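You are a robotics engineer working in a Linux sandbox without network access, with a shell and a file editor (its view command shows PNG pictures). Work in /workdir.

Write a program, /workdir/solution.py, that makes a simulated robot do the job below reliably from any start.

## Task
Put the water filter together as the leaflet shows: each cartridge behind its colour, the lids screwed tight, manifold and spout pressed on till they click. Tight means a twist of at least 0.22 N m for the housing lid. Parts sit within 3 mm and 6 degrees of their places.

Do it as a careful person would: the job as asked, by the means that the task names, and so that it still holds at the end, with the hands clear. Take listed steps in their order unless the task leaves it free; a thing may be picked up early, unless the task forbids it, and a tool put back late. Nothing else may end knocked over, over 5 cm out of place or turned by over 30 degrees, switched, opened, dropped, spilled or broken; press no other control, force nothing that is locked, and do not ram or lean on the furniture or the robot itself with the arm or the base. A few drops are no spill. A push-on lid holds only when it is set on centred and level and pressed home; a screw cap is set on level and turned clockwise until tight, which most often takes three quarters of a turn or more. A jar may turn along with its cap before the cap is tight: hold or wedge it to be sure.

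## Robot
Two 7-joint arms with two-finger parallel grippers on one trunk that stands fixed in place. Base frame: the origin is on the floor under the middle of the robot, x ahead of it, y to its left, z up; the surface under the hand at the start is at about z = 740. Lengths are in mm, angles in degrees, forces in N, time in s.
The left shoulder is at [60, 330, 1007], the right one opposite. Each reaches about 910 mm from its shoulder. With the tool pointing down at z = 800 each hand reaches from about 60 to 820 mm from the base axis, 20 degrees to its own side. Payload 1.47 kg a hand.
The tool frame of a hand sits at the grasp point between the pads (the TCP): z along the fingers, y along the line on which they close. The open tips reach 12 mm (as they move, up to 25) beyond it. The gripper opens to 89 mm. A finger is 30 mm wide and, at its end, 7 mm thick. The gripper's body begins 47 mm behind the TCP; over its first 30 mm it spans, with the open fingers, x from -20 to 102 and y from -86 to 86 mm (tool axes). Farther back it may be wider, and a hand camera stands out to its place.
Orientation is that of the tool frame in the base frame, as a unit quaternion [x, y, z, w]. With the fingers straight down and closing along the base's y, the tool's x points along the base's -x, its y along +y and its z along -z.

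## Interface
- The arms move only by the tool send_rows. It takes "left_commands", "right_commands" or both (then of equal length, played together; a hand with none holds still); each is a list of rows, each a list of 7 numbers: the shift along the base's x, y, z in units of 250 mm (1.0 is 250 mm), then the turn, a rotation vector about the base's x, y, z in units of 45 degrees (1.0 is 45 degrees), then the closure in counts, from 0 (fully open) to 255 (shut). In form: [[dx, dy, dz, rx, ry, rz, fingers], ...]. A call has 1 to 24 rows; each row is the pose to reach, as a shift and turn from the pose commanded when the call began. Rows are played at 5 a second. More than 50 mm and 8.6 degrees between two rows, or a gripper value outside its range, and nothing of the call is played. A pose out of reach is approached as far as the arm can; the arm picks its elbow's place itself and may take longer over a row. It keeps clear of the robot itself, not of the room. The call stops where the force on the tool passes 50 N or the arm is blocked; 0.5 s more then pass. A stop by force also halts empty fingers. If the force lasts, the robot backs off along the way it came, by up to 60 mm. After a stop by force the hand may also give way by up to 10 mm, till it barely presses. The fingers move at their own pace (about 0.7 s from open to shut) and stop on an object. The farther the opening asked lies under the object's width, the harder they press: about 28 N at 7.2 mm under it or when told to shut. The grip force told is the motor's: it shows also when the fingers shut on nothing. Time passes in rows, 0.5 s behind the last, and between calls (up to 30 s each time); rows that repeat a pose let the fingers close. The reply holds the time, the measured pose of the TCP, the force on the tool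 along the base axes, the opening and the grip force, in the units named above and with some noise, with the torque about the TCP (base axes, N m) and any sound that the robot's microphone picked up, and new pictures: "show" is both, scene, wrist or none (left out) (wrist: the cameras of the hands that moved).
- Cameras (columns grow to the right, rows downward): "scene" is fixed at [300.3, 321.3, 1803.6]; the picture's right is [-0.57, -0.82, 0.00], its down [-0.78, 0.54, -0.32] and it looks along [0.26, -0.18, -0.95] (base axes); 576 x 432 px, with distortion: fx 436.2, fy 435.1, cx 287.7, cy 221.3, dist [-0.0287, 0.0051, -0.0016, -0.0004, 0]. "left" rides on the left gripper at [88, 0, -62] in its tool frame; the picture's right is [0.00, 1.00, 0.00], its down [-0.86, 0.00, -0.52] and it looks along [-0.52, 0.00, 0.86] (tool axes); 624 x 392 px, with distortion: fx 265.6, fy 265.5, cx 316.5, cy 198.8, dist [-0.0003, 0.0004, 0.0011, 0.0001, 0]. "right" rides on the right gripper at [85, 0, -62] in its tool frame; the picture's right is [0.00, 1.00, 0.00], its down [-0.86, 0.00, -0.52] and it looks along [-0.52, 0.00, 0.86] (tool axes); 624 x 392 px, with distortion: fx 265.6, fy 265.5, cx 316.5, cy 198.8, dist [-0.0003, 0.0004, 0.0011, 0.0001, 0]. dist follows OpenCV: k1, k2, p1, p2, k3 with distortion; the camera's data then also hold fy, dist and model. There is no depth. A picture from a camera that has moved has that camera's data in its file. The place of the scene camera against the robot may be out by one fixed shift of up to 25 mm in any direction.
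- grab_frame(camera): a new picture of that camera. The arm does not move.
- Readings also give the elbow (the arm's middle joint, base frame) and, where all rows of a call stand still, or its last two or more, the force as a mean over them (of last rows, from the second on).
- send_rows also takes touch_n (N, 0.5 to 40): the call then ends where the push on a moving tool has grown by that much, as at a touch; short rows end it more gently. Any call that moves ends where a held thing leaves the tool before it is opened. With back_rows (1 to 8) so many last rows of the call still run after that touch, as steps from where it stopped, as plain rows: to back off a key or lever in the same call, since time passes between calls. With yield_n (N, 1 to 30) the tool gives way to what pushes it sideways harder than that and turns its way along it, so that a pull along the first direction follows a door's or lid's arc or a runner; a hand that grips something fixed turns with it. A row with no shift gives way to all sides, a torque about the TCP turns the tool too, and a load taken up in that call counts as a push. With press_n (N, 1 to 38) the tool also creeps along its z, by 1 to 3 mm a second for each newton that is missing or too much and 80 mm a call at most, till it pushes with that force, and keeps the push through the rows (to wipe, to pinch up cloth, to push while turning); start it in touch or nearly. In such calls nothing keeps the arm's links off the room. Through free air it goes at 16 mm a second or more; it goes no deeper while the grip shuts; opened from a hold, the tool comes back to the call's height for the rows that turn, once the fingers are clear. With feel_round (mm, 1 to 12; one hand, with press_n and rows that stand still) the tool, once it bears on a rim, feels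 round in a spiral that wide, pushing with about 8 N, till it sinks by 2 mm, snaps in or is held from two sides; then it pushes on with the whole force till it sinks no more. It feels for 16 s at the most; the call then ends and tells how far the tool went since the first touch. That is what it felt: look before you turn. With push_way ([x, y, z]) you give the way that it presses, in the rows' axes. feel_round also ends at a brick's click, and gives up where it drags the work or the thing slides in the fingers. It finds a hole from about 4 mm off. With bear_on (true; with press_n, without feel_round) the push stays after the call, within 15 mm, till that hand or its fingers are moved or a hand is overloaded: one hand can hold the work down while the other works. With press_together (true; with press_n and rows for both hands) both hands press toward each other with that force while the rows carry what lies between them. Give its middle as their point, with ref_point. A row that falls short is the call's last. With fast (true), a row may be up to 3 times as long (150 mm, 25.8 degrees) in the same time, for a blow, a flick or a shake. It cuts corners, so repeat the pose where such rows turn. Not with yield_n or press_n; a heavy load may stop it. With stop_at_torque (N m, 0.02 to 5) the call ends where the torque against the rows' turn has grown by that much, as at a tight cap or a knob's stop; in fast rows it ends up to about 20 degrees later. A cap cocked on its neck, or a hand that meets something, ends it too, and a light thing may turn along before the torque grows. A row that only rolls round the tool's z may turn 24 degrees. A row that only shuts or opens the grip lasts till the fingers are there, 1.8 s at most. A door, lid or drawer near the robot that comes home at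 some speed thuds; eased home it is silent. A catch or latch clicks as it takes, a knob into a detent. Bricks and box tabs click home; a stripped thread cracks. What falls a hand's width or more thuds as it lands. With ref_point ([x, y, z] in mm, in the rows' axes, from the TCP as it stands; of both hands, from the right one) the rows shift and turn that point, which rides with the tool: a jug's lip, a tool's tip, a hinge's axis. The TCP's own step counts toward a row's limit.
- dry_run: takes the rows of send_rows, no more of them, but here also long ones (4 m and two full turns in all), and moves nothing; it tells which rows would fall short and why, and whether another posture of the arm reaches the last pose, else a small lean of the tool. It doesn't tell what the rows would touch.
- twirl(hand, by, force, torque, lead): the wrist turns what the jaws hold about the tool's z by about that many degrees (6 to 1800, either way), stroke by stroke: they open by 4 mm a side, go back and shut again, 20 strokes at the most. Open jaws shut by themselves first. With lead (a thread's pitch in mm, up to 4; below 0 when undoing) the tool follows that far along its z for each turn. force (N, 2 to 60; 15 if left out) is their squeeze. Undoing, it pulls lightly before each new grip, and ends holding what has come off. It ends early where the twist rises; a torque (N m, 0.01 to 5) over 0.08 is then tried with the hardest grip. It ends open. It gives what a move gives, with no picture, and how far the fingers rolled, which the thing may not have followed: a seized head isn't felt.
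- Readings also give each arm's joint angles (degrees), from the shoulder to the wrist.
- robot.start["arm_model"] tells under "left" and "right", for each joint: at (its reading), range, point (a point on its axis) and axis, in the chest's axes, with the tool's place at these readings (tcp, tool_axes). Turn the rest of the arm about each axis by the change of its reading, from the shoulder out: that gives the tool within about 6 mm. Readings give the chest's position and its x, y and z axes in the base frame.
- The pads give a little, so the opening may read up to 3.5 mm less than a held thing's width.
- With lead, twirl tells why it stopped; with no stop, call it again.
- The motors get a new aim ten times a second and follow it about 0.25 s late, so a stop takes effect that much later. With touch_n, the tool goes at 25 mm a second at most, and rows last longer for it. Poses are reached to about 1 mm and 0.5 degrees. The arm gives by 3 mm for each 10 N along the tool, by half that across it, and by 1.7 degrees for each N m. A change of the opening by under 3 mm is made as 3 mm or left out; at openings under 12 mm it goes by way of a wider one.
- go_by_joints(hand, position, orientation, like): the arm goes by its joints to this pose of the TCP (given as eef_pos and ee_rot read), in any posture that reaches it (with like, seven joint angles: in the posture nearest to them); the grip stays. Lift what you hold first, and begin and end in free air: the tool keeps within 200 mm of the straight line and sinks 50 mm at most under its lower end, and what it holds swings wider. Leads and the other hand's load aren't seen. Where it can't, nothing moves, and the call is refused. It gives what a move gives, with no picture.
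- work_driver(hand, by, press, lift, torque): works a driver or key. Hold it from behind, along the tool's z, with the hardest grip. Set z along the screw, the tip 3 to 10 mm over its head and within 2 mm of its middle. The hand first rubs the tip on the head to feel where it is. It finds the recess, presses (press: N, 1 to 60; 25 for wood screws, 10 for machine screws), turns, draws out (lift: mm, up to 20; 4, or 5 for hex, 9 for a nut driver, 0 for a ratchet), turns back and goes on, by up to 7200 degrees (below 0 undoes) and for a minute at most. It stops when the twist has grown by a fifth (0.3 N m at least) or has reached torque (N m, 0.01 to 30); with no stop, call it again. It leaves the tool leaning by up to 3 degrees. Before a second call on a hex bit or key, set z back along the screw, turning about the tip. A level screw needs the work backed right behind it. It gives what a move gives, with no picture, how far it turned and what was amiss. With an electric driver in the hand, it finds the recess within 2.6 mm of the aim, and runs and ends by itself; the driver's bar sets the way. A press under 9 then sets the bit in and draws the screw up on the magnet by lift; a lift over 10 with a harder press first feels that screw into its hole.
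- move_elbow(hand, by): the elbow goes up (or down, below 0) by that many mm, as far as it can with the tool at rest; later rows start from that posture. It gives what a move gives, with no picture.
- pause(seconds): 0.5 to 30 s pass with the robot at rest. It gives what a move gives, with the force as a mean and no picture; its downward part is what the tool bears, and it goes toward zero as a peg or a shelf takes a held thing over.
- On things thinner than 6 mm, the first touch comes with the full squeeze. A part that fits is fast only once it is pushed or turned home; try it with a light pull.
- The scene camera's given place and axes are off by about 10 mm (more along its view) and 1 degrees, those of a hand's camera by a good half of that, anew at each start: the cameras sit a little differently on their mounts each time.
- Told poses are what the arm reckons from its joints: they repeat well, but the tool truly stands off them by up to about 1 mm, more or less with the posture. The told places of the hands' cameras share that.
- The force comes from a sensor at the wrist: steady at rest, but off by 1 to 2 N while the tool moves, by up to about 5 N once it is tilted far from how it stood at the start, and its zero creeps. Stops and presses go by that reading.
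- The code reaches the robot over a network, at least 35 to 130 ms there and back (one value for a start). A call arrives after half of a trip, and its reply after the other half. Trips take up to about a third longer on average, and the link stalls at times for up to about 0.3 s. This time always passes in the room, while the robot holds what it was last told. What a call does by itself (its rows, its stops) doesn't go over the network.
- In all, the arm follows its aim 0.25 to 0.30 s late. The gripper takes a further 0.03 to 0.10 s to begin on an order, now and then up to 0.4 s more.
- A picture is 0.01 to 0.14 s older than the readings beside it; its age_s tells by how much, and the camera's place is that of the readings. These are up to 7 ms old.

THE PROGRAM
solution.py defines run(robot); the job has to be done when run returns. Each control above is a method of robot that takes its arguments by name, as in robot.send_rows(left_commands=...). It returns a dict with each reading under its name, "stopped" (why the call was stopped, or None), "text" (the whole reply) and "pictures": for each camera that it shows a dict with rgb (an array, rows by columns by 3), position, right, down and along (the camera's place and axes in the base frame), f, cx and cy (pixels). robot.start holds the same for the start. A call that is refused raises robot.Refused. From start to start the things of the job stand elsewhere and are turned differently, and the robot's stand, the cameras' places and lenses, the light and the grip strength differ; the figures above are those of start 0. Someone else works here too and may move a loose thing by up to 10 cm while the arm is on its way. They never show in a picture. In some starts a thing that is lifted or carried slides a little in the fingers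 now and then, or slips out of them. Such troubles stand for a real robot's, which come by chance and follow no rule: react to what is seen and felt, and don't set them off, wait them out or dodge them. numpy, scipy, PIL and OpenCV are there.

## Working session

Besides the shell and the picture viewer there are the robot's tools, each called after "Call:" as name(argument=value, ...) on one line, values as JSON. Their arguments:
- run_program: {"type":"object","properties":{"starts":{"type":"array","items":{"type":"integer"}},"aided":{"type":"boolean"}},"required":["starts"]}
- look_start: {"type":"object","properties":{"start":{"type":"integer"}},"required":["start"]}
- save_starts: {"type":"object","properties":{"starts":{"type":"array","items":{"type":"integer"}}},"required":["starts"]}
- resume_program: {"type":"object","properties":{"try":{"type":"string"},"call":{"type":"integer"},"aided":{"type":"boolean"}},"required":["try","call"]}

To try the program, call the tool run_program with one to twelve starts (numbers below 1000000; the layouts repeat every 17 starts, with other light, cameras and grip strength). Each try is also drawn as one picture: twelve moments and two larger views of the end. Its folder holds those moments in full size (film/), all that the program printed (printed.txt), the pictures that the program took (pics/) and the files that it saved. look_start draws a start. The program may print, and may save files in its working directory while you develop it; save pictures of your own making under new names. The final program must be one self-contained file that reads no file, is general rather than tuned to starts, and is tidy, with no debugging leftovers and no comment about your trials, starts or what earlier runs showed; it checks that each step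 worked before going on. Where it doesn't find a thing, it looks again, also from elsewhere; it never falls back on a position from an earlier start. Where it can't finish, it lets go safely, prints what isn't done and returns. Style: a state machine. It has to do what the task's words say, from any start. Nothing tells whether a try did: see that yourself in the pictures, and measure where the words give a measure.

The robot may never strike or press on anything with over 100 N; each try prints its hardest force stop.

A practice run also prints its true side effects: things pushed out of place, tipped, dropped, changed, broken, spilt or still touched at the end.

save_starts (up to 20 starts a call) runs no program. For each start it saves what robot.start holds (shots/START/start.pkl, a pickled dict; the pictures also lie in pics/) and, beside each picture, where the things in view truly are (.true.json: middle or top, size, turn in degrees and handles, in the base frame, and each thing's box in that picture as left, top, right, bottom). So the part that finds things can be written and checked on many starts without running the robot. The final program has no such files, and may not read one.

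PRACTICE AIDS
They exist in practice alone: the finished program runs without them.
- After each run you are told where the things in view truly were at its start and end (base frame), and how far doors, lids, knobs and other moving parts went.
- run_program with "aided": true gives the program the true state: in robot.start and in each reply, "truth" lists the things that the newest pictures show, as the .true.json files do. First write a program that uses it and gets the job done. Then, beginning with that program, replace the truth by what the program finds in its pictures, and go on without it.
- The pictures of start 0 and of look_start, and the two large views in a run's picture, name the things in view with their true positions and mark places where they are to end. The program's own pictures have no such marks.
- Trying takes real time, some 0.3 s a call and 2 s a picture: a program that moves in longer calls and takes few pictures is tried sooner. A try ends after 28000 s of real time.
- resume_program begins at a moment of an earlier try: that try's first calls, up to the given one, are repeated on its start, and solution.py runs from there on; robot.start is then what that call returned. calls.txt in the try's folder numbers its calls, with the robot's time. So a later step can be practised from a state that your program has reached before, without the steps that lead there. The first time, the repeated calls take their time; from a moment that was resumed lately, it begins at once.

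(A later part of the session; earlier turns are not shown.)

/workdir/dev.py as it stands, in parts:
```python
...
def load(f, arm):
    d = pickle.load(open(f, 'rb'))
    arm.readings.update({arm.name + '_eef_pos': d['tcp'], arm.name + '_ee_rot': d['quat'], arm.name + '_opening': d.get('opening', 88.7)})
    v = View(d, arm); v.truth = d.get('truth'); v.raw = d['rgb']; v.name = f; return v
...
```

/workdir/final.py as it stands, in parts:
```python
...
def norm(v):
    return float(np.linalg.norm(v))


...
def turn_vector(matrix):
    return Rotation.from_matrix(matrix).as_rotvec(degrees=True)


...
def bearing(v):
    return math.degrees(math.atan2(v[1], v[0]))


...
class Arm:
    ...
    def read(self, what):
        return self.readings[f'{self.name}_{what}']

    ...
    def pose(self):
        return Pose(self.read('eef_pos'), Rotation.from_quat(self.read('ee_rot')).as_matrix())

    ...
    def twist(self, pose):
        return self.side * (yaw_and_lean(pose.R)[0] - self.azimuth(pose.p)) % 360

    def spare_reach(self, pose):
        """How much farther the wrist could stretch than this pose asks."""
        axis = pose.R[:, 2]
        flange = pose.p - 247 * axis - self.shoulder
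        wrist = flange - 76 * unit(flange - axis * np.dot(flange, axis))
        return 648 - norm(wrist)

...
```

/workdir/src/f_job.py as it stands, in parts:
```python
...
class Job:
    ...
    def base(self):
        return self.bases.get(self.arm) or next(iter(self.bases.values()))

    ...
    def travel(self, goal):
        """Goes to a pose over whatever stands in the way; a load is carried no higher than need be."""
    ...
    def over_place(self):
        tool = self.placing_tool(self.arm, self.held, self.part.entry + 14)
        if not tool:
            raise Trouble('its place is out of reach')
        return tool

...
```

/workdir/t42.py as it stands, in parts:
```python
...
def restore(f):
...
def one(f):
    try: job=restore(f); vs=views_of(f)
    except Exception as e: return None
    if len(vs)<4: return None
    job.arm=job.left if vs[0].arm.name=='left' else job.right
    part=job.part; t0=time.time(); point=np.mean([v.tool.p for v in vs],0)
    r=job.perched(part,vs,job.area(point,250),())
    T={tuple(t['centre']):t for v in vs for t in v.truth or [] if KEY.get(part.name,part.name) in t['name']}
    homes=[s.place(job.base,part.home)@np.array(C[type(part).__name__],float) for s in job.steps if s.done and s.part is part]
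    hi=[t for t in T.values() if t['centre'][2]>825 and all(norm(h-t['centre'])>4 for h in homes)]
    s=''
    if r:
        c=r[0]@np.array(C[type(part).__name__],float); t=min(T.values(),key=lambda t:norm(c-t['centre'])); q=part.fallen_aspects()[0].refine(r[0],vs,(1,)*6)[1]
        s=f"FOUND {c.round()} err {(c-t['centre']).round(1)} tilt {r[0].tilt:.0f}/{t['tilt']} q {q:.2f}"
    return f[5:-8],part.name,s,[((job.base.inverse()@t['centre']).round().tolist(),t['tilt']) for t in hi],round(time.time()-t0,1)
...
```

```bash
cd /workdir; cat > lg.sh <<'E'
#!/bin/sh
# compact log: lg.sh RUN from to
awk -v a=$2 -v b=$3 '/^#[0-9]/{n=substr($1,2)+0} n>=a && n<=b' runs/$1/log.txt | grep -v "^   hold\|^       \|^   > \|heard\|^   foot" | sed 's/sealing ring on housing /R/; s/lid on housing /L/; s/ cartridge on housing / C/' | tr -s ' ' | awk '/^#/{printf "\n%s", $0; next}{printf " |%s", substr($0,1,150)}'; echo
E
chmod +x lg.sh; ./lg.sh 099_start142 110 700 | cut -c1-260
```

```text
#110 213s set_on [black C2]
#114 221s check [black C2] | q 0.83 off [ 0.3 -0.1 0.2] err [ 0.1 -0.2 0.2] tilt 0.3/0 high 140
#118 226s find [orange C3] | left [545.5 593.1 746. ] err [0.5 0.1 0. ] tilt 0.0/0
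#120 230s pick [orange C3] | tool [545.1 592.8 839.8] lean [ 0. -0. 0.] twist 32 opening 36.4 held [-0.2 -0. 94.3]
#132 245s align [orange C3]
#139 255s set_on [orange C3]
#143 264s check [orange C3] | q 0.93 off [-0.7 -0.5 0.4] err [ 0.5 -0.4 0.4] tilt 0.3/0 high 166
#147 269s find [R1] | left [471.8 658.1 752.9] err [-0.2 0.1 -0.1] tilt 21.9/23
#151 279s pick [R1] | tool [447.8 666.9 772.7] lean [-21.9 0.4 0. ] twist 48 opening 8.8 held [ -0.1 -23.5 23.3]
#169 303s align [R1]
#176 312s set_on [R1] | DROPPED on [-102.5 12.8 149.8] | TROUBLE it slipped out of the fingers left [456.6 318.7 912.7] 0.0
#179 316s recover [R1]
#181 320s seek [R1] | loose [([467.0, 301.0, 861.0], 33, 'err [ 0.3 -0.4 1.8] tilt 32.7/34'), ([492.0, 420.0, 746.0], 0, 'err [ 5.2 -0.1 -2.1] tilt 0.0/0')]
#201 350s find [R1] | left [467.2 300.7 860.7] err [ 0.2 -0.3 1.7] tilt 33.0/34
#210 377s pick [R1] | #226 send_rows stopped: stopped in row 3 (left hand): the held thing left the tool; the commanded pose is now the measured one  | #227 send_rows stopped: stopped in row 1 (left hand): the held thing left the tool; the commanded pose is no
#228 407s recover [R1]
#230 410s seek [R1] | loose [([470.0, 301.0, 858.0], 55, 'err [ 0. -0.3 0.8] tilt 54.8/56'), ([340.0, 274.0, 742.0], 0, 'err [-0.1 -0.4 0.5] tilt 0.0/0'), ([487.0, 420.0, 
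#250 442s find [R1] | left [469.9 300.8 858. ] err [-0.1 -0.2 1. ] tilt 54.7/56
#259 468s pick [R1] | tool [459.8 312.4 897.3] lean [ 0. -0. 0.] twist 65 opening 7.6 held [ 0. 0. 45.4]
#274 496s align [R1]
#275 497s put_down [R1] | #279 posture left [-93.6, 9.4, 70.4, 153.9, -175.4, 33.1, 77.0]
#279 510s find [R1] | left [340.3 273.9 742.5] err [ 0.3 -0.1 0.5] tilt 0.0/0
#285 527s pick [R1] | tool [346.5 250.8 764.4] lean [ 0. -0. 0.] twist 30 opening 9.2 held [-0.7 23.5 23. ]
#299 550s align [R1]
#307 559s set_on [R1]
#311 565s check [R1] | q 0.79 off [ 0.3 -1.1 10.6] err [ 0.1 -0.3 1.1] tilt 19.3/20 high 116
#315 570s level_ring [R1]
#325 587s check [R1] | q 0.91 off [0.3 1.1 0.7] err [ 0.1 -0.2 1.2] tilt 0.5/0 high 219
#329 594s find [R2] | left [487.1 420.2 748.5] err [0.1 0.2 0.5] tilt 0.0/0
#333 603s pick [R2] | tool [511.1 420.1 770.4] lean [ 0. -0. 0.] twist 79 opening 8.4 held [-0.1 23.5 22.9]
#351 627s align [R2]
#359 637s set_on [R2] | DROPPED on [-116.1 2.9 148.9] | TROUBLE it slipped out of the fingers left [454.6 293.2 911.4] 0.0
#362 641s recover [R2]
#366 648s seek [R2] | loose [([451.0, 312.0, 861.0], 40, 'err [0.1 0.6 1. ] tilt 39.7/41'), ([550.0, 500.0, 748.0], 0, 'err [0.1 0.2 0.5] tilt 0.0/0')]
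#374 663s find [R2] | left [451.1 311.5 861.1] err [0.1 0.5 1.1] tilt 39.2/41
#383 691s pick [R2] | tool [458.5 295.6 898.9] lean [-0.2 -4. 0. ] twist 35 opening 6.8 held [ 0. 0. 45.4]
#399 720s align [R2]
#400 721s put_down [R2] | #401 send_rows stopped: stopped in row 11 (left hand): the held thing left the tool; the commanded pose is now the measured one  | TROUBLE it slipped out of the fingers left [490.6 290.5 941. ] 0.0
#401 725s recover [R2]
#403 728s seek [R2] | loose [([462.0, 302.0, 860.0], 35, 'err [ 0.5 -0.5 0.6] tilt 35.0/36'), ([550.0, 500.0, 748.0], 0, 'err [0.1 0.2 0.5] tilt 0.0/0')]
#411 744s find [R2] | left [462.4 301.4 859.7] err [ 0.4 -0.6 0.7] tilt 34.7/36
#420 771s pick [R2] | TROUBLE the fingers did not close on it left [439.4 300.8 895.9] 0.0
#435 797s recover [R2]
#437 800s find [R2] | TROUBLE it is not where it was seen left [ 462.4 301.2 1047.6] 88.8
#445 817s recover [R2]
#447 822s find [R2] | left [549.9 499.4 748.5] err [-0.1 -0.6 0.5] tilt 0.0/0
#452 835s pick [R2] | TROUBLE it is not where it was seen left [566.6 482.6 787.9] 88.8
#455 843s recover [R2]
#457 847s find [R2] | left [534. 483. 748.5] err [-0. 0. 0.5] tilt 0.0/0
#461 853s pick [R2] | tool [550.9 466.1 770.4] lean [ 0. -0. 0.] twist 30 opening 8.8 held [-0.9 23.5 22.9]
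#479 879s align [R2]
#487 889s set_on [R2]
#491 895s check [R2] | q 0.55 off [ 0.4 -2.5 10. ] err [ 0.1 1.1 -0.5] tilt 20.7/23 high 166
#495 900s level_ring [R2]
#507 920s check [R2] | q 0.94 off [-0.4 0.5 0.4] err [0.3 0. 0.9] tilt 0.5/0 high 289
#512 930s find [R3] | left [458.3 221. 837.9] err [0.3 0. 0.9] tilt 0.5/0
#512 930s sweep [R3] | TROUBLE it is nowhere to be seen right [ 600. -280.4 1069.7] 88.8
#535 983s recover [R3]
#537 988s find [R3] | right [458.3 221. 837.9] err [0.3 0. 0.9] tilt 0.5/0
#537 988s sweep [R3] | TROUBLE it is nowhere to be seen right [ 574.5 -280. 1069.6] 88.8
#559 1042s recover [R3]
#561 1046s find [R3] | right [458.3 221. 837.9] err [0.3 0. 0.9] tilt 0.5/0
#561 1046s sweep [R3] | TROUBLE it is nowhere to be seen right [ 550.6 -279.9 1070.4] 88.8
#583 1098s recover [R3]
#585 1103s find [R3] | right [458.3 221. 837.9] err [0.3 0. 0.9] tilt 0.5/0
#585 1103s sweep [R3] | TROUBLE it is nowhere to be seen right [ 599.7 -280.3 1070.3] 88.8
#607 1157s recover [R3]
#609 1161s find [R3] | right [458.3 221. 837.9] err [0.3 0. 0.9] tilt 0.5/0
#609 1161s sweep [R3] | TROUBLE it is nowhere to be seen right [ 575.5 -280. 1069.5] 88.8
#631 1216s recover [R3]
#633 1220s find [R3] | right [458.3 221. 837.9] err [0.3 0. 0.9] tilt 0.5/0
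#633 1220s sweep [R3] | TROUBLE it is nowhere to be seen right [ 550.2 -279.9 1069.9] 88.8
#657 1276s finish [R3] | GAVE UP R3
#658 1281s find [L1] | left [437.3 -30.2 746. ] err [ 0.3 -0.2 0.5] tilt 0.0/0
#660 1286s pick [L1] | tool [437.3 -30.2 775.2] lean [ 0. -0. 0.] twist 59 opening 55.2 held [-0.7 0. 29.2]
#673 1305s align [L1]
#678 1315s set_on [L1] | DROPPED on [-14.8 17. 148.6] | TROUBLE it slipped out of the fingers left [468.8 215. 917.8] 80.0
#680 1318s recover [L1]
#682 1321s seek [L1] | loose [([605.0, 181.0, 740.0], 0, 'err [ 0.7 -0.4 0.5] tilt 0.0/0'), ([410.0, -110.0, 746.0], 0, 'err [ 0.4 -0.5 0.5] tilt 0.0/0'), ([409.0, -194.0, 
#690 1336s find [L1] | left [604.3 180.7 740. ] err [ 0.3 -0.3 0.5] tilt 0.0/0
#693 1355s pick [L1] | tool [604.5 180.9 769.2] lean [ 0. -0. 0.] twist 45 opening 54.8 held [-0.4 0. 29.4]
```

```bash
cd /workdir; sed -i 's/    r=job.perched(part,vs,job.area(point,250),())/    r=job.perched(part,vs,job.area(point,250),())/' t42.py; time python t42.py 099
```

```text
36 Counter({'sealing ring': 20, 'lid': 12, 'manifold': 3, 'white cartridge': 1}) max time 38.5
099_start101/j0157 sealing ring FOUND [498. 214. 860.] err [-0.8  0.5  1.7] tilt 48/49 q 0.84 [([-102.0, -1.0, 118.0], 49)] 3.1
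099_start101/j0247 sealing ring FOUND [499. 211. 859.] err [-0.6  1.1  0.1] tilt 51/51 q 0.83 [([-97.0, 1.0, 119.0], 51), ([-13.0, 9.0, 120.0], 41)] 5.2
099_start101/j0357 sealing ring FOUND [505. 132. 872.] err [0.3 0.3 1.4] tilt 4/3 q 0.79 [([-13.0, 9.0, 119.0], 43), ([-20.0, 6.0, 131.0], 3)] 6.5
099_start101/j0553 sealing ring  [([-15.0, 7.0, 118.0], 39), ([-17.0, 9.0, 127.0], 32)] 4.4
099_start102/j0161 sealing ring FOUND [598. 251. 859.] err [0.  0.8 1.5] tilt 52/52 q 0.84 [([-95.0, 18.0, 118.0], 52)] 3.9
099_start102/j0295 sealing ring FOUND [576. 172. 859.] err [0.5 0.1 1.1] tilt 50/51 q 0.85 [([-17.0, -2.0, 118.0], 51)] 6.7
099_start102/j0392 sealing ring FOUND [578. 168. 860.] err [-0.1 -0.3  0.9] tilt 51/52 q 0.82 [([-13.0, 0.0, 119.0], 52), ([60.0, 13.0, 119.0], 49)] 7.9
099_start102/j0496 sealing ring FOUND [585.  86. 872.] err [0.8 0.2 0.7] tilt 32/33 q 0.78 [([69.0, 10.0, 128.0], 33), ([60.0, 14.0, 116.0], 51)] 6.4
099_start103/j0199 sealing ring FOUND [580.  18. 860.] err [0.3 0.  1.2] tilt 33/35 q 0.76 [([-18.0, 10.0, 119.0], 35)] 3.3
099_start103/j0836 lid FOUND [576.  20. 871.] err [0.2 0.3 0.3] tilt 0/0 q 0.98 [([-39.0, -6.0, 126.0], 0), ([-7.0, 3.0, 131.0], 0)] 10.5
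099_start104/j0162 sealing ring FOUND [517. 160. 860.] err [ 0.2 -0.4  0.6] tilt 42/43 q 0.70 [([-106.0, 13.0, 119.0], 43)] 2.5
099_start104/j0281 sealing ring FOUND [504. 173. 858.] err [ 0.2 -0.1  1.2] tilt 52/53 q 0.68 [([-119.0, 0.0, 117.0], 53)] 3.8
099_start104/j0419 sealing ring  [([87.0, 3.0, 107.0], 79)] 2.5
099_start137/j0151 sealing ring FOUND [558. 109. 860.] err [-0.1  0.   1.3] tilt 47/48 q 0.77 [([-111.0, 2.0, 119.0], 48)] 2.5
099_start137/j0193 sealing ring FOUND [563. 113. 860.] err [-0.6  0.   0.7] tilt 50/51 q 0.75 [([-114.0, 9.0, 119.0], 51)] 2.3
099_start137/j0320 sealing ring FOUND [570.  17. 860.] err [-0.7  0.   1.4] tilt 39/42 q 0.64 [([-18.0, 2.0, 119.0], 42)] 4.1
099_start137/j0421 sealing ring FOUND [566. 112. 861.] err [-0.7 -0.4  0.8] tilt 40/41 q 0.77 [([-112.0, 11.0, 120.0], 41)] 3.6
099_start142/j0181 sealing ring FOUND [467. 301. 861.] err [ 0.3 -0.4  1.6] tilt 33/34 q 0.77 [([-104.0, 10.0, 119.0], 34)] 3.9
099_start142/j0230 sealing ring FOUND [470. 301. 858.] err [ 0.  -0.3  0.8] tilt 55/56 q 0.79 [([-104.0, 13.0, 117.0], 56)] 3.7
099_start142/j0366 sealing ring FOUND [451. 312. 861.] err [0.1 0.6 1. ] tilt 39/41 q 0.77 [([-111.0, 4.0, 120.0], 41)] 4.4
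099_start142/j0403 sealing ring FOUND [463. 302. 860.] err [ 0.5 -0.5  0.6] tilt 35/36 q 0.66 [([-105.0, 12.0, 97.0], 0), ([-102.0, 15.0, 119.0], 36)] 4.2
099_start142/j0949 lid FOUND [458. 305. 871.] err [-0.1 -0.7  0.4] tilt 1/0 q 0.79 [([-87.0, 6.0, 131.0], 0)] 10.1
real	1m56.390s
user	3m40.510s
sys	0m0.699s
```

```bash
cd /workdir; sed -i 's/substr(\$0,1,150)/substr($0,1,110)/' lg.sh; ./lg.sh 099_start137 440 900 | grep -v "recover" | cut -c1-230 | head -70
```

```text
#455 771s align [R3]
#456 772s put_down [R3] | #457 posture left [60.4, 48.6, -73.8, 138.7, -45.7, -44.0, -6.1]
#461 785s find [R3] | left [644.8 376.4 748.5] err [-0.2 -0.6 0.5] tilt 0.0/0
#467 802s pick [R3] | tool [656.9 355.6 770.4] lean [ 0. -0. 0.] twist 28 opening 8.8 held [-0.1 23.5 22. ]
#485 828s align [R3]
#494 842s set_on [R3]
#498 849s check [R3] | q 0.79 off [ 0.8 -1.2 9.5] err [-0.4 0.1 0. ] tilt 18.5/16 high 226
#502 854s level_ring [R3]
#513 873s check [R3] | q 0.55 off [ 0. -1.2 0.7] err [-0.4 1.8 1.2] tilt 0.8/0 high 223
#517 879s find [L1] | right [ 485.7 -312. 746. ] err [-0.3 -0. 0.5] tilt 0.0/0
#522 891s pick [L1] | tool [ 485.7 -312.1 775.2] lean [ 0. -0. 0.] twist 47 opening 55.2 held [-0. 0. 29.6]
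#535 910s align [L1]
#549 931s set_on [L1] | TROUBLE the arm did not get through right [558.7 2. 919.9] 55.2
#551 935s put_down [L1]
#557 948s find [L1] | right [ 489. -394.8 746. ] err [-0. 0.2 0.5] tilt 0.0/0
#559 951s pick [L1] | tool [ 489. -394.9 775.2] lean [ 0. -0. 0.] twist 51 opening 56.0 held [ 0.7 0. 29.6]
#572 970s align [L1] | TROUBLE the robot refused a move (row 1 steps farther than a row can; nothing moved) right [562. 23.2 932. ] 
#574 977s put_down [L1] | #575 send_rows stopped: stopped in row 16 (right hand): the force on the tool passed its limit at 50 N (the r | TROUBLE the arm did not get through right [ 611.4 -111.4 884.9] 53.6
#576 983s put_down [L1] | #577 send_rows stopped: stopped in row 4 (right hand): the force on the tool passed its limit at 50 N (the re | TROUBLE the arm did not get through right [ 610. -112.5 864.6] 53.6
#578 987s put_down [L1] | #579 send_rows stopped: stopped in row 3 (right hand): the force on the tool passed its limit at 50 N (the re | TROUBLE the arm did not get through right [ 610.7 -113.9 864.7] 53.6
#580 990s put_down [L1] | #581 send_rows stopped: stopped in row 3 (right hand): the force on the tool passed its limit at 50 N (the re | TROUBLE the arm did not get through right [ 610.7 -114.9 864.3] 53.6
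#582 994s put_down [L1] | #583 send_rows stopped: stopped in row 4 (right hand): the force on the tool passed its limit at 62 N (the re | TROUBLE the arm did not get through right [ 612.9 -114.8 864.4] 53.6
#584 998s put_down [L1] | #585 send_rows stopped: stopped in row 3 (right hand): the force on the tool passed its limit at 50 N (the re | TROUBLE the arm did not get through right [ 612. -115.7 864.4] 53.6
#586 1001s put_down [L1] | #587 send_rows stopped: stopped in row 4 (right hand): the force on the tool passed its limit at 63 N (the re | TROUBLE the arm did not get through right [ 614.5 -115.3 864.6] 53.6
#588 1005s put_down [L1] | #589 send_rows stopped: stopped in row 3 (right hand): the force on the tool passed its limit at 50 N (the re | TROUBLE the arm did not get through right [ 614.9 -116.4 864.6] 53.6
#590 1009s put_down [L1] | #591 send_rows stopped: stopped in row 3 (right hand): the force on the tool passed its limit at 50 N (the re | TROUBLE the arm did not get through right [ 615.2 -116.5 864.3] 53.6
#592 1012s put_down [L1] | #593 send_rows stopped: stopped in row 4 (right hand): the force on the tool passed its limit at 60 N (the re | TROUBLE the arm did not get through right [ 616.7 -117.8 864.2] 53.6
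#594 1016s finish [L1]
#594 1016s put_down [L1] | #595 send_rows stopped: stopped in row 3 (right hand): the force on the tool passed its limit at 50 N (the re | TROUBLE the arm did not get through right [ 616. -118.3 864.4] 53.6 | GAVE UP L1
#599 1024s find [L2] | right [ 482.6 -229.1 746. ] err [-0.4 -0.1 0.5] tilt 0.0/0
#601 1028s pick [L2] | tool [ 482.7 -229.1 775.2] lean [ 0. -0. 0.] twist 28 opening 55.2 held [ 0.1 -0. 28.8]
#611 1044s align [L2]
#618 1055s set_on [L2] | TROUBLE the arm did not get through right [567.3 13.7 908.9] 54.7
#620 1059s put_down [L2] | #621 send_rows stopped: stopped in row 20 (right hand): the force on the tool passed its limit at 57 N (the r | TROUBLE the arm did not get through right [ 650.9 -204.6 873.4] 54.7
#622 1066s put_down [L2] | #623 send_rows stopped: stopped in row 4 (right hand): the force on the tool passed its limit at 53 N (the re | TROUBLE the arm did not get through right [ 654.1 -205.7 872.9] 54.7
#624 1070s put_down [L2] | #625 send_rows stopped: stopped in row 3 (right hand): the force on the tool passed its limit at 50 N (the re | TROUBLE the arm did not get through right [ 652.9 -205.4 872.5] 54.4
#626 1073s put_down [L2] | #627 send_rows stopped: stopped in row 4 (right hand): the force on the tool passed its limit at 72 N (the re | TROUBLE the arm did not get through right [ 654.7 -205.8 871.3] 54.4
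#628 1077s put_down [L2] | #629 send_rows stopped: stopped in row 4 (right hand): the force on the tool passed its limit at 53 N (the re | TROUBLE the arm did not get through right [ 656.3 -206. 871. ] 54.4
#630 1080s put_down [L2] | #631 send_rows stopped: stopped in row 4 (right hand): the force on the tool passed its limit at 53 N (the re | TROUBLE the arm did not get through right [ 658.1 -205.8 870.5] 54.7
#632 1084s put_down [L2] | #633 send_rows stopped: stopped in row 4 (right hand): the force on the tool passed its limit at 66 N (the re | TROUBLE the arm did not get through right [ 659.3 -205.9 869.7] 54.7
#634 1088s put_down [L2] | #635 send_rows stopped: stopped in row 4 (right hand): the force on the tool passed its limit at 79 N (the re | TROUBLE the arm did not get through right [ 660.9 -207.3 868.6] 54.4
#636 1091s put_down [L2] | #637 send_rows stopped: stopped in row 4 (right hand): the force on the tool passed its limit at 80 N (the re | TROUBLE the arm did not get through right [ 661.1 -206.6 866.8] 53.6
#640 1098s seek [L2] | loose [([489.0, -387.0, 746.0], 0, 'err [-0.1 -0.6 0.5] tilt 0.0/0'), ([641.0, -361.0, 746.0], 0, 'err [ 0.1 
#648 1114s find [L2] | right [ 488.9 -386.2 746. ] err [-0.1 -0.2 0.5] tilt 0.0/0
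#653 1143s pick [L2] | tool [ 489. -386.2 775.2] lean [ 0. -0. 0.] twist 53 opening 55.2 held [-0.3 0. 29.3]
#666 1162s align [L2] | TROUBLE the robot refused a move (row 3 steps farther than a row can; nothing moved) right [568.9 -27.9 942.6
#668 1169s put_down [L2] | #669 send_rows stopped: stopped in row 20 (right hand): the force on the tool passed its limit at 58 N (the r | TROUBLE the arm did not get through right [ 647.9 -192.2 871.8] 54.7
#670 1176s finish [L2]
#670 1176s put_down [L2] | #671 send_rows stopped: stopped in row 4 (right hand): the force on the tool passed its limit at 60 N (the re | TROUBLE the arm did not get through right [ 657.8 -190. 886.2] 55.2 | GAVE UP L2
#677 1187s find [L3] | TROUBLE it is not where it was seen right [ 640.8 -361.8 974.7] 88.8
#692 1231s find [L3] | right [ 650.4 -470.7 740. ] err [-0.6 -0.7 -5.5] tilt 0.0/0
#694 1234s pick [L3] | TROUBLE it is not where it was seen right [ 650.7 -471.2 828.2] 88.8
#699 1242s find [L3] | right [ 650.3 -470.6 740. ] err [-0.7 -0.6 -5.5] tilt 0.0/0
#705 1254s pick [L3] | TROUBLE it is not where it was seen right [ 650.3 -471.3 828.3] 88.8
#710 1266s find [L3] | right [ 650.3 -470.8 740. ] err [-0.7 -0.8 -5.5] tilt 0.0/0
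#714 1272s pick [L3] | TROUBLE it is not where it was seen right [ 650.1 -470.8 828. ] 88.8
#719 1282s find [L3] | right [ 650.3 -470.6 740. ] err [-0.7 -0.6 -5.5] tilt 0.0/0
#721 1285s pick [L3] | TROUBLE it is not where it was seen right [ 649.9 -471.1 827.6] 88.8
#726 1294s find [L3] | right [ 650.2 -470.7 740. ] err [-0.8 -0.7 -5.5] tilt 0.0/0
#730 1301s pick [L3] | TROUBLE it is not where it was seen right [ 650.2 -470.8 828.2] 88.8
#735 1310s find [L3] | right [ 650.1 -470.8 740. ] err [-0.9 -0.8 -5.5] tilt 0.0/0
#739 1317s pick [L3] | TROUBLE it is not where it was seen right [ 650.2 -470.9 827.2] 88.8
#744 1326s find [L3] | right [ 650.5 -470.6 740. ] err [-0.5 -0.6 -5.5] tilt 0.0/0
#748 1332s pick [L3] | TROUBLE it is not where it was seen right [ 651.3 -470.4 827.9] 88.8
#753 1342s find [L3] | right [ 650.3 -470.7 740. ] err [-0.7 -0.7 -5.5] tilt 0.0/0
#755 1345s pick [L3] | TROUBLE it is not where it was seen right [ 650.1 -471.5 827.8] 88.8
#760 1354s find [L3] | right [ 650.2 -470.8 740. ] err [-0.8 -0.8 -5.5] tilt 0.0/0
#764 1361s pick [L3] | TROUBLE it is not where it was seen right [ 649.6 -471. 827.6] 88.8
#769 1370s find [L3] | right [ 650.3 -470.7 740. ] err [-0.7 -0.7 -5.5] tilt 0.0/0
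```

```bash
cd /workdir; for s in 101 102 103 104 142; do echo == $s; ./lg.sh 099_start$s 0 2000 | grep -A3 "set_on \[\(L\|man\).*DROPPED" | grep -v "recover\|^--" | cut -c1-200; done
```

```text
== 101
== 102
== 103
#498 987s set_on [L1] | DROPPED on [-32.8 -1.8 148.4] | TROUBLE it slipped out of the fingers right [566.6 31.2 917.2] 80.0
#502 993s seek [L1] | loose [([484.0, -229.0, 746.0], 3, 'err [ 0.3 -1.2 0.5] tilt 2.5/0'), ([452.0, 165.0, 766.0], 88, 'err [-1. 1
#511 1015s find [L1] | right [ 482.7 -229.1 746. ] err [-0.3 -0.1 0.5] tilt 0.0/0
#563 1176s set_on [L2] | DROPPED on [-110.4 -0.4 174.3] | TROUBLE it slipped out of the fingers right [555.5 107.9 944. ] 80.0
#567 1184s seek [L2] | loose [([473.0, 84.0, 786.0], 148, 'err [-0.3 0.1 -0.3] tilt 148.1/147'), ([452.0, 165.0, 766.0], 88, 'err [ 
#578 1209s find [L2] | TROUBLE it is not where it was seen left [431.5 204.5 908.7] 88.4
== 104
#992 2304s set_on [L1] | DROPPED on [-30.9 1.1 148.7] | TROUBLE it slipped out of the fingers right [505.1 83.9 918.9] 79.4
#996 2310s seek [L1] | loose [([462.0, -177.0, 746.0], 2, 'err [ 2. -1.4 0.5] tilt 2.4/0'), ([475.0, -356.0, 746.0], 0, 'err [ 1. -1
#1005 2331s find [L1] | right [ 473.5 -354.6 746. ] err [-0.5 -0.6 0.5] tilt 0.0/0
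#1064 2494s set_on [L2] | DROPPED on [-27.8 11.2 164.1] | TROUBLE it slipped out of the fingers right [511.9 81.3 933.6] 80.6
#1068 2500s seek [L2] | #1082 posture left [99.7, -42.1, -71.3, 101.5, -39.3, 93.6, -88.8] | loose [([670.0, 138.0, 765.0], 90, 'err [ 1.2 1.4 -2.7] tilt 90.0/89')]
#1091 2540s find [L2] | left [668.8 136. 767. ] err [-0.2 -0.2 -0.8] tilt 89.6/89
#1394 3463s set_on [manifold] | DROPPED on [ 9.4 1.6 166.7] | TROUBLE it slipped out of the fingers right [503.2 44.9 939.6] 40.7
#1398 3469s seek [manifold] | loose []
#1419 3505s find [manifold] | left [ 550. -261.3 746. ] err [ 343. -346.3 709. ] tilt 0.0/90
== 142
#678 1315s set_on [L1] | DROPPED on [-14.8 17. 148.6] | TROUBLE it slipped out of the fingers left [468.8 215. 917.8] 80.0
#682 1321s seek [L1] | loose [([605.0, 181.0, 740.0], 0, 'err [ 0.7 -0.4 0.5] tilt 0.0/0'), ([410.0, -110.0, 746.0], 0, 'err [ 0.4 -
#690 1336s find [L1] | left [604.3 180.7 740. ] err [ 0.3 -0.3 0.5] tilt 0.0/0
```

```bash
cd /workdir; cat > t43.py <<'E'
from t42 import *
np.set_printoptions(suppress=True, linewidth=200, precision=1)
job=restore(sys.argv[1]); arm=job.arm
print(arm.name,arm.pose.p,arm.read('joint angles'),'twist',arm.twist(arm.pose),'base',job.base.p,bearing(job.base.R[:,0]))
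print({p.name:[(q.p.round().tolist(),round(q.tilt)) for q in v] for p,v in job.loose.items()})
def follow(way,**k):
    for i,(a,b) in enumerate(itertools.pairwise(way)): print(i+1,b.p,round(norm(b.p-a.p),1),round(norm(turn_vector(b.R@a.R.T)),1),round(arm.twist(b)),round(arm.spare_reach(b)))
    raise SystemExit
arm.follow=follow
tool=job.over_place(); print('goal',tool.p,arm.twist(tool))
job.travel(tool)
E
python t43.py runs/099_start137/j0572_align.pk; sed -n '/^#535 /,/^#551 /p' runs/099_start137/log.txt | cut -c1-220
```

```text
right [ 488.5 -395.7  837. ] [8.9, 4.9, -17.5, 135.0, 1.8, 40.1, -130.0] twist 51.18514378811638 base [572.2  -1.3 740. ] -57.41242799737207
{'white cartridge': [], 'black cartridge': [], 'orange cartridge': [], 'sealing ring': [([645.0, 249.0, 779.0], 37)], 'lid': [([500.0, -316.0, 746.0], 0), ([482.0, -229.0, 746.0], 0)], 'manifold': [([575.0, -308.0, 746.0], 0)], 'spout': [([652.0, -334.0, 746.0], 0)]}
goal [562.2  22.1 895.6] 36.19641789509005
1 [ 493.4 -367.8  839.5] 28.4 3.9 51 281
2 [ 493.4 -367.8  849.8] 10.3 0.0 51 278
3 [ 493.4 -367.8  849.8] 0.0 0.0 51 278
4 [ 498.3 -340.   849.8] 28.3 3.9 51 275
5 [ 503.2 -312.1  849.8] 28.3 3.9 50 270
6 [ 508.2 -284.3  849.8] 28.3 3.9 50 263
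7 [ 513.1 -256.4  849.8] 28.3 3.9 50 255
8 [ 518.  -228.6  849.8] 28.3 3.9 49 245
9 [ 522.9 -200.7  849.8] 28.3 3.9 48 234
10 [ 527.8 -172.9  849.8] 28.3 3.9 47 222
11 [ 532.7 -145.   849.8] 28.3 3.9 46 208
12 [ 537.6 -117.2  857. ] 29.2 3.9 45 191
13 [ 537.6 -117.2  887.2] 30.2 0.0 45 184
14 [ 537.6 -117.2  887.2] 0.0 0.0 45 184
15 [542.6 -89.3 887.2] 28.3 3.9 43 168
16 [542.6 -89.3 932.2] 45.0 0.0 43 155
17 [542.6 -89.3 932.2] 0.0 0.0 43 155
18 [547.5 -61.5 932.2] 28.3 3.9 42 138
19 [552.4 -33.6 932.2] 28.3 3.9 40 121
20 [557.3  -5.7 932.1] 28.3 3.9 38 103
21 [562.2  22.1 932.1] 28.3 3.9 36 85
22 [562.2  22.1 932.1] 0.0 0.0 36 85
23 [562.2  22.1 895.6] 36.5 9.4 36 95
#535 910s align [lid on housing 1]
   hold [-0.4  0.  24.6] d [-0.4  0.  -5. ] [0. 0. 0.] before err [ 0.4 -0.3 -4.6] tilt 0.1/0 after err [ 0.8 -0.2  0.4] tilt 0.1/0 0.72
   hold [-0.4  0.  24.6] d [0. 0. 0.] [0. 0. 0.] before err [ 0.8  0.3 -0.4] tilt 0.4/1 after err [ 0.8  0.3 -0.4] tilt 0.4/1 0.82
   hold [-0.4  0.  24.6] d [0. 0. 0.] [0. 0. 0.] before err [ 0.2 -0.2 -0.9] tilt 0.2/1 after err [ 0.2 -0.2 -0.9] tilt 0.2/1 0.61
   hold [-0.4  0.  24.6] d [0. 0. 0.] [0. 0. 0.] before err [ 0.8 -0.4 -1.6] tilt 0.7/1 after err [ 0.8 -0.4 -1.6] tilt 0.7/1 0.81
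#549 931s set_on [lid on housing 1]
   TROUBLE the arm did not get through right [558.7   2.  919.9] 55.2
   > lid on housing 1: the arm did not get through
#550 933s recover [lid on housing 1]
#551 935s put_down [lid on housing 1]
```

```bash
cd /workdir; python - <<'E'
import pickle,glob,numpy as np
from src.f_job import *
for D in ['runs/099_start137']+sorted(glob.glob('runs/09[1-6]*'))[:6]+sorted(glob.glob('runs/08[3-9]*'))[:30:3]:
    fs=sorted(glob.glob(D+'/j*.pk'))
    out=[]
    for f in fs:
        d=pickle.load(open(f,'rb'))
        if d['bases'] and d['now'] in('align','finish'): out.append('%s:%.0e'%(d['stepid'][:2]+d['stepid'][-1],max(np.abs(b.R.T@b.R-np.eye(3)).max() for b in d['bases'].values())))
    print(D[5:],' '.join(out[:18]))
E
```

```text
099_start137 wh1:1e-16 bl2:2e-16 or3:2e-15 se1:2e-14 se1:3e-09 se1:3e-09 se2:3e-08 se3:2e-03 se3:5e-03 se3:5e-03 li1:1e-01 li1:9e-01 li1:9e-01 li2:9e-01 li2:1e+00 li2:1e+00 li3:1e+00 mad:1e+00
091_start127 wh1:3e-16 bl2:3e-15 or3:3e-14 se1:3e-13 se2:8e-13 se2:8e-13 se3:7e-12 se3:7e-12 li1:2e-10 li2:6e-10 li3:3e-08 mad:3e-07 spt:2e-06 spt:2e-05
092_start127 
093_start127 spt:7e-06
094_start127 spt:5e-02
095_start127 
096_start122 
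083_start82 li1:3e-18 li2:3e-16 li3:3e-15 mad:3e-14 spt:2e-13 spt:7e-12 spt:7e-12
083_start85 li1:4e-16 li2:4e-15 li3:4e-14 mad:3e-13 spt:3e-12 spt:3e-12 spt:3e-12 spt:3e-11
083_start88 li1:2e-16 li2:2e-15 li3:2e-14 mad:1e-13 spt:1e-12 spt:1e-12 spt:1e-10 spt:9e-10
083_start91 wh1:2e-16 wh1:2e-16 wh1:2e-16 bl2:2e-15 bl2:2e-15 bl2:2e-15 bl2:2e-15 or3:2e-14 or3:2e-14 or3:2e-13
084_start92 li2:6e-16
087_start112 li1:2e-16 li2:2e-15 li3:2e-14 mad:1e-13 spt:1e-12 spt:3e-11 spt:3e-10
087_start115 li1:4e-16 li1:4e-16 li2:1e-14 li2:3e-13 li2:3e-13 li2:3e-13 li3:3e-12 li3:3e-12
087_start118 li1:2e-16 li2:2e-14 li3:2e-13 mad:1e-12 mad:4e-12 spt:4e-11 spt:1e-09 spt:1e-09
087_start83 li1:2e-16 li1:2e-16 li2:3e-15 li3:3e-14 mad:8e-13 spt:8e-12 spt:2e-10 spt:2e-10 spt:2e-10 spt:2e-10 spt:2e-09
088_start118 spt:1e-09 spt:1e-08
```

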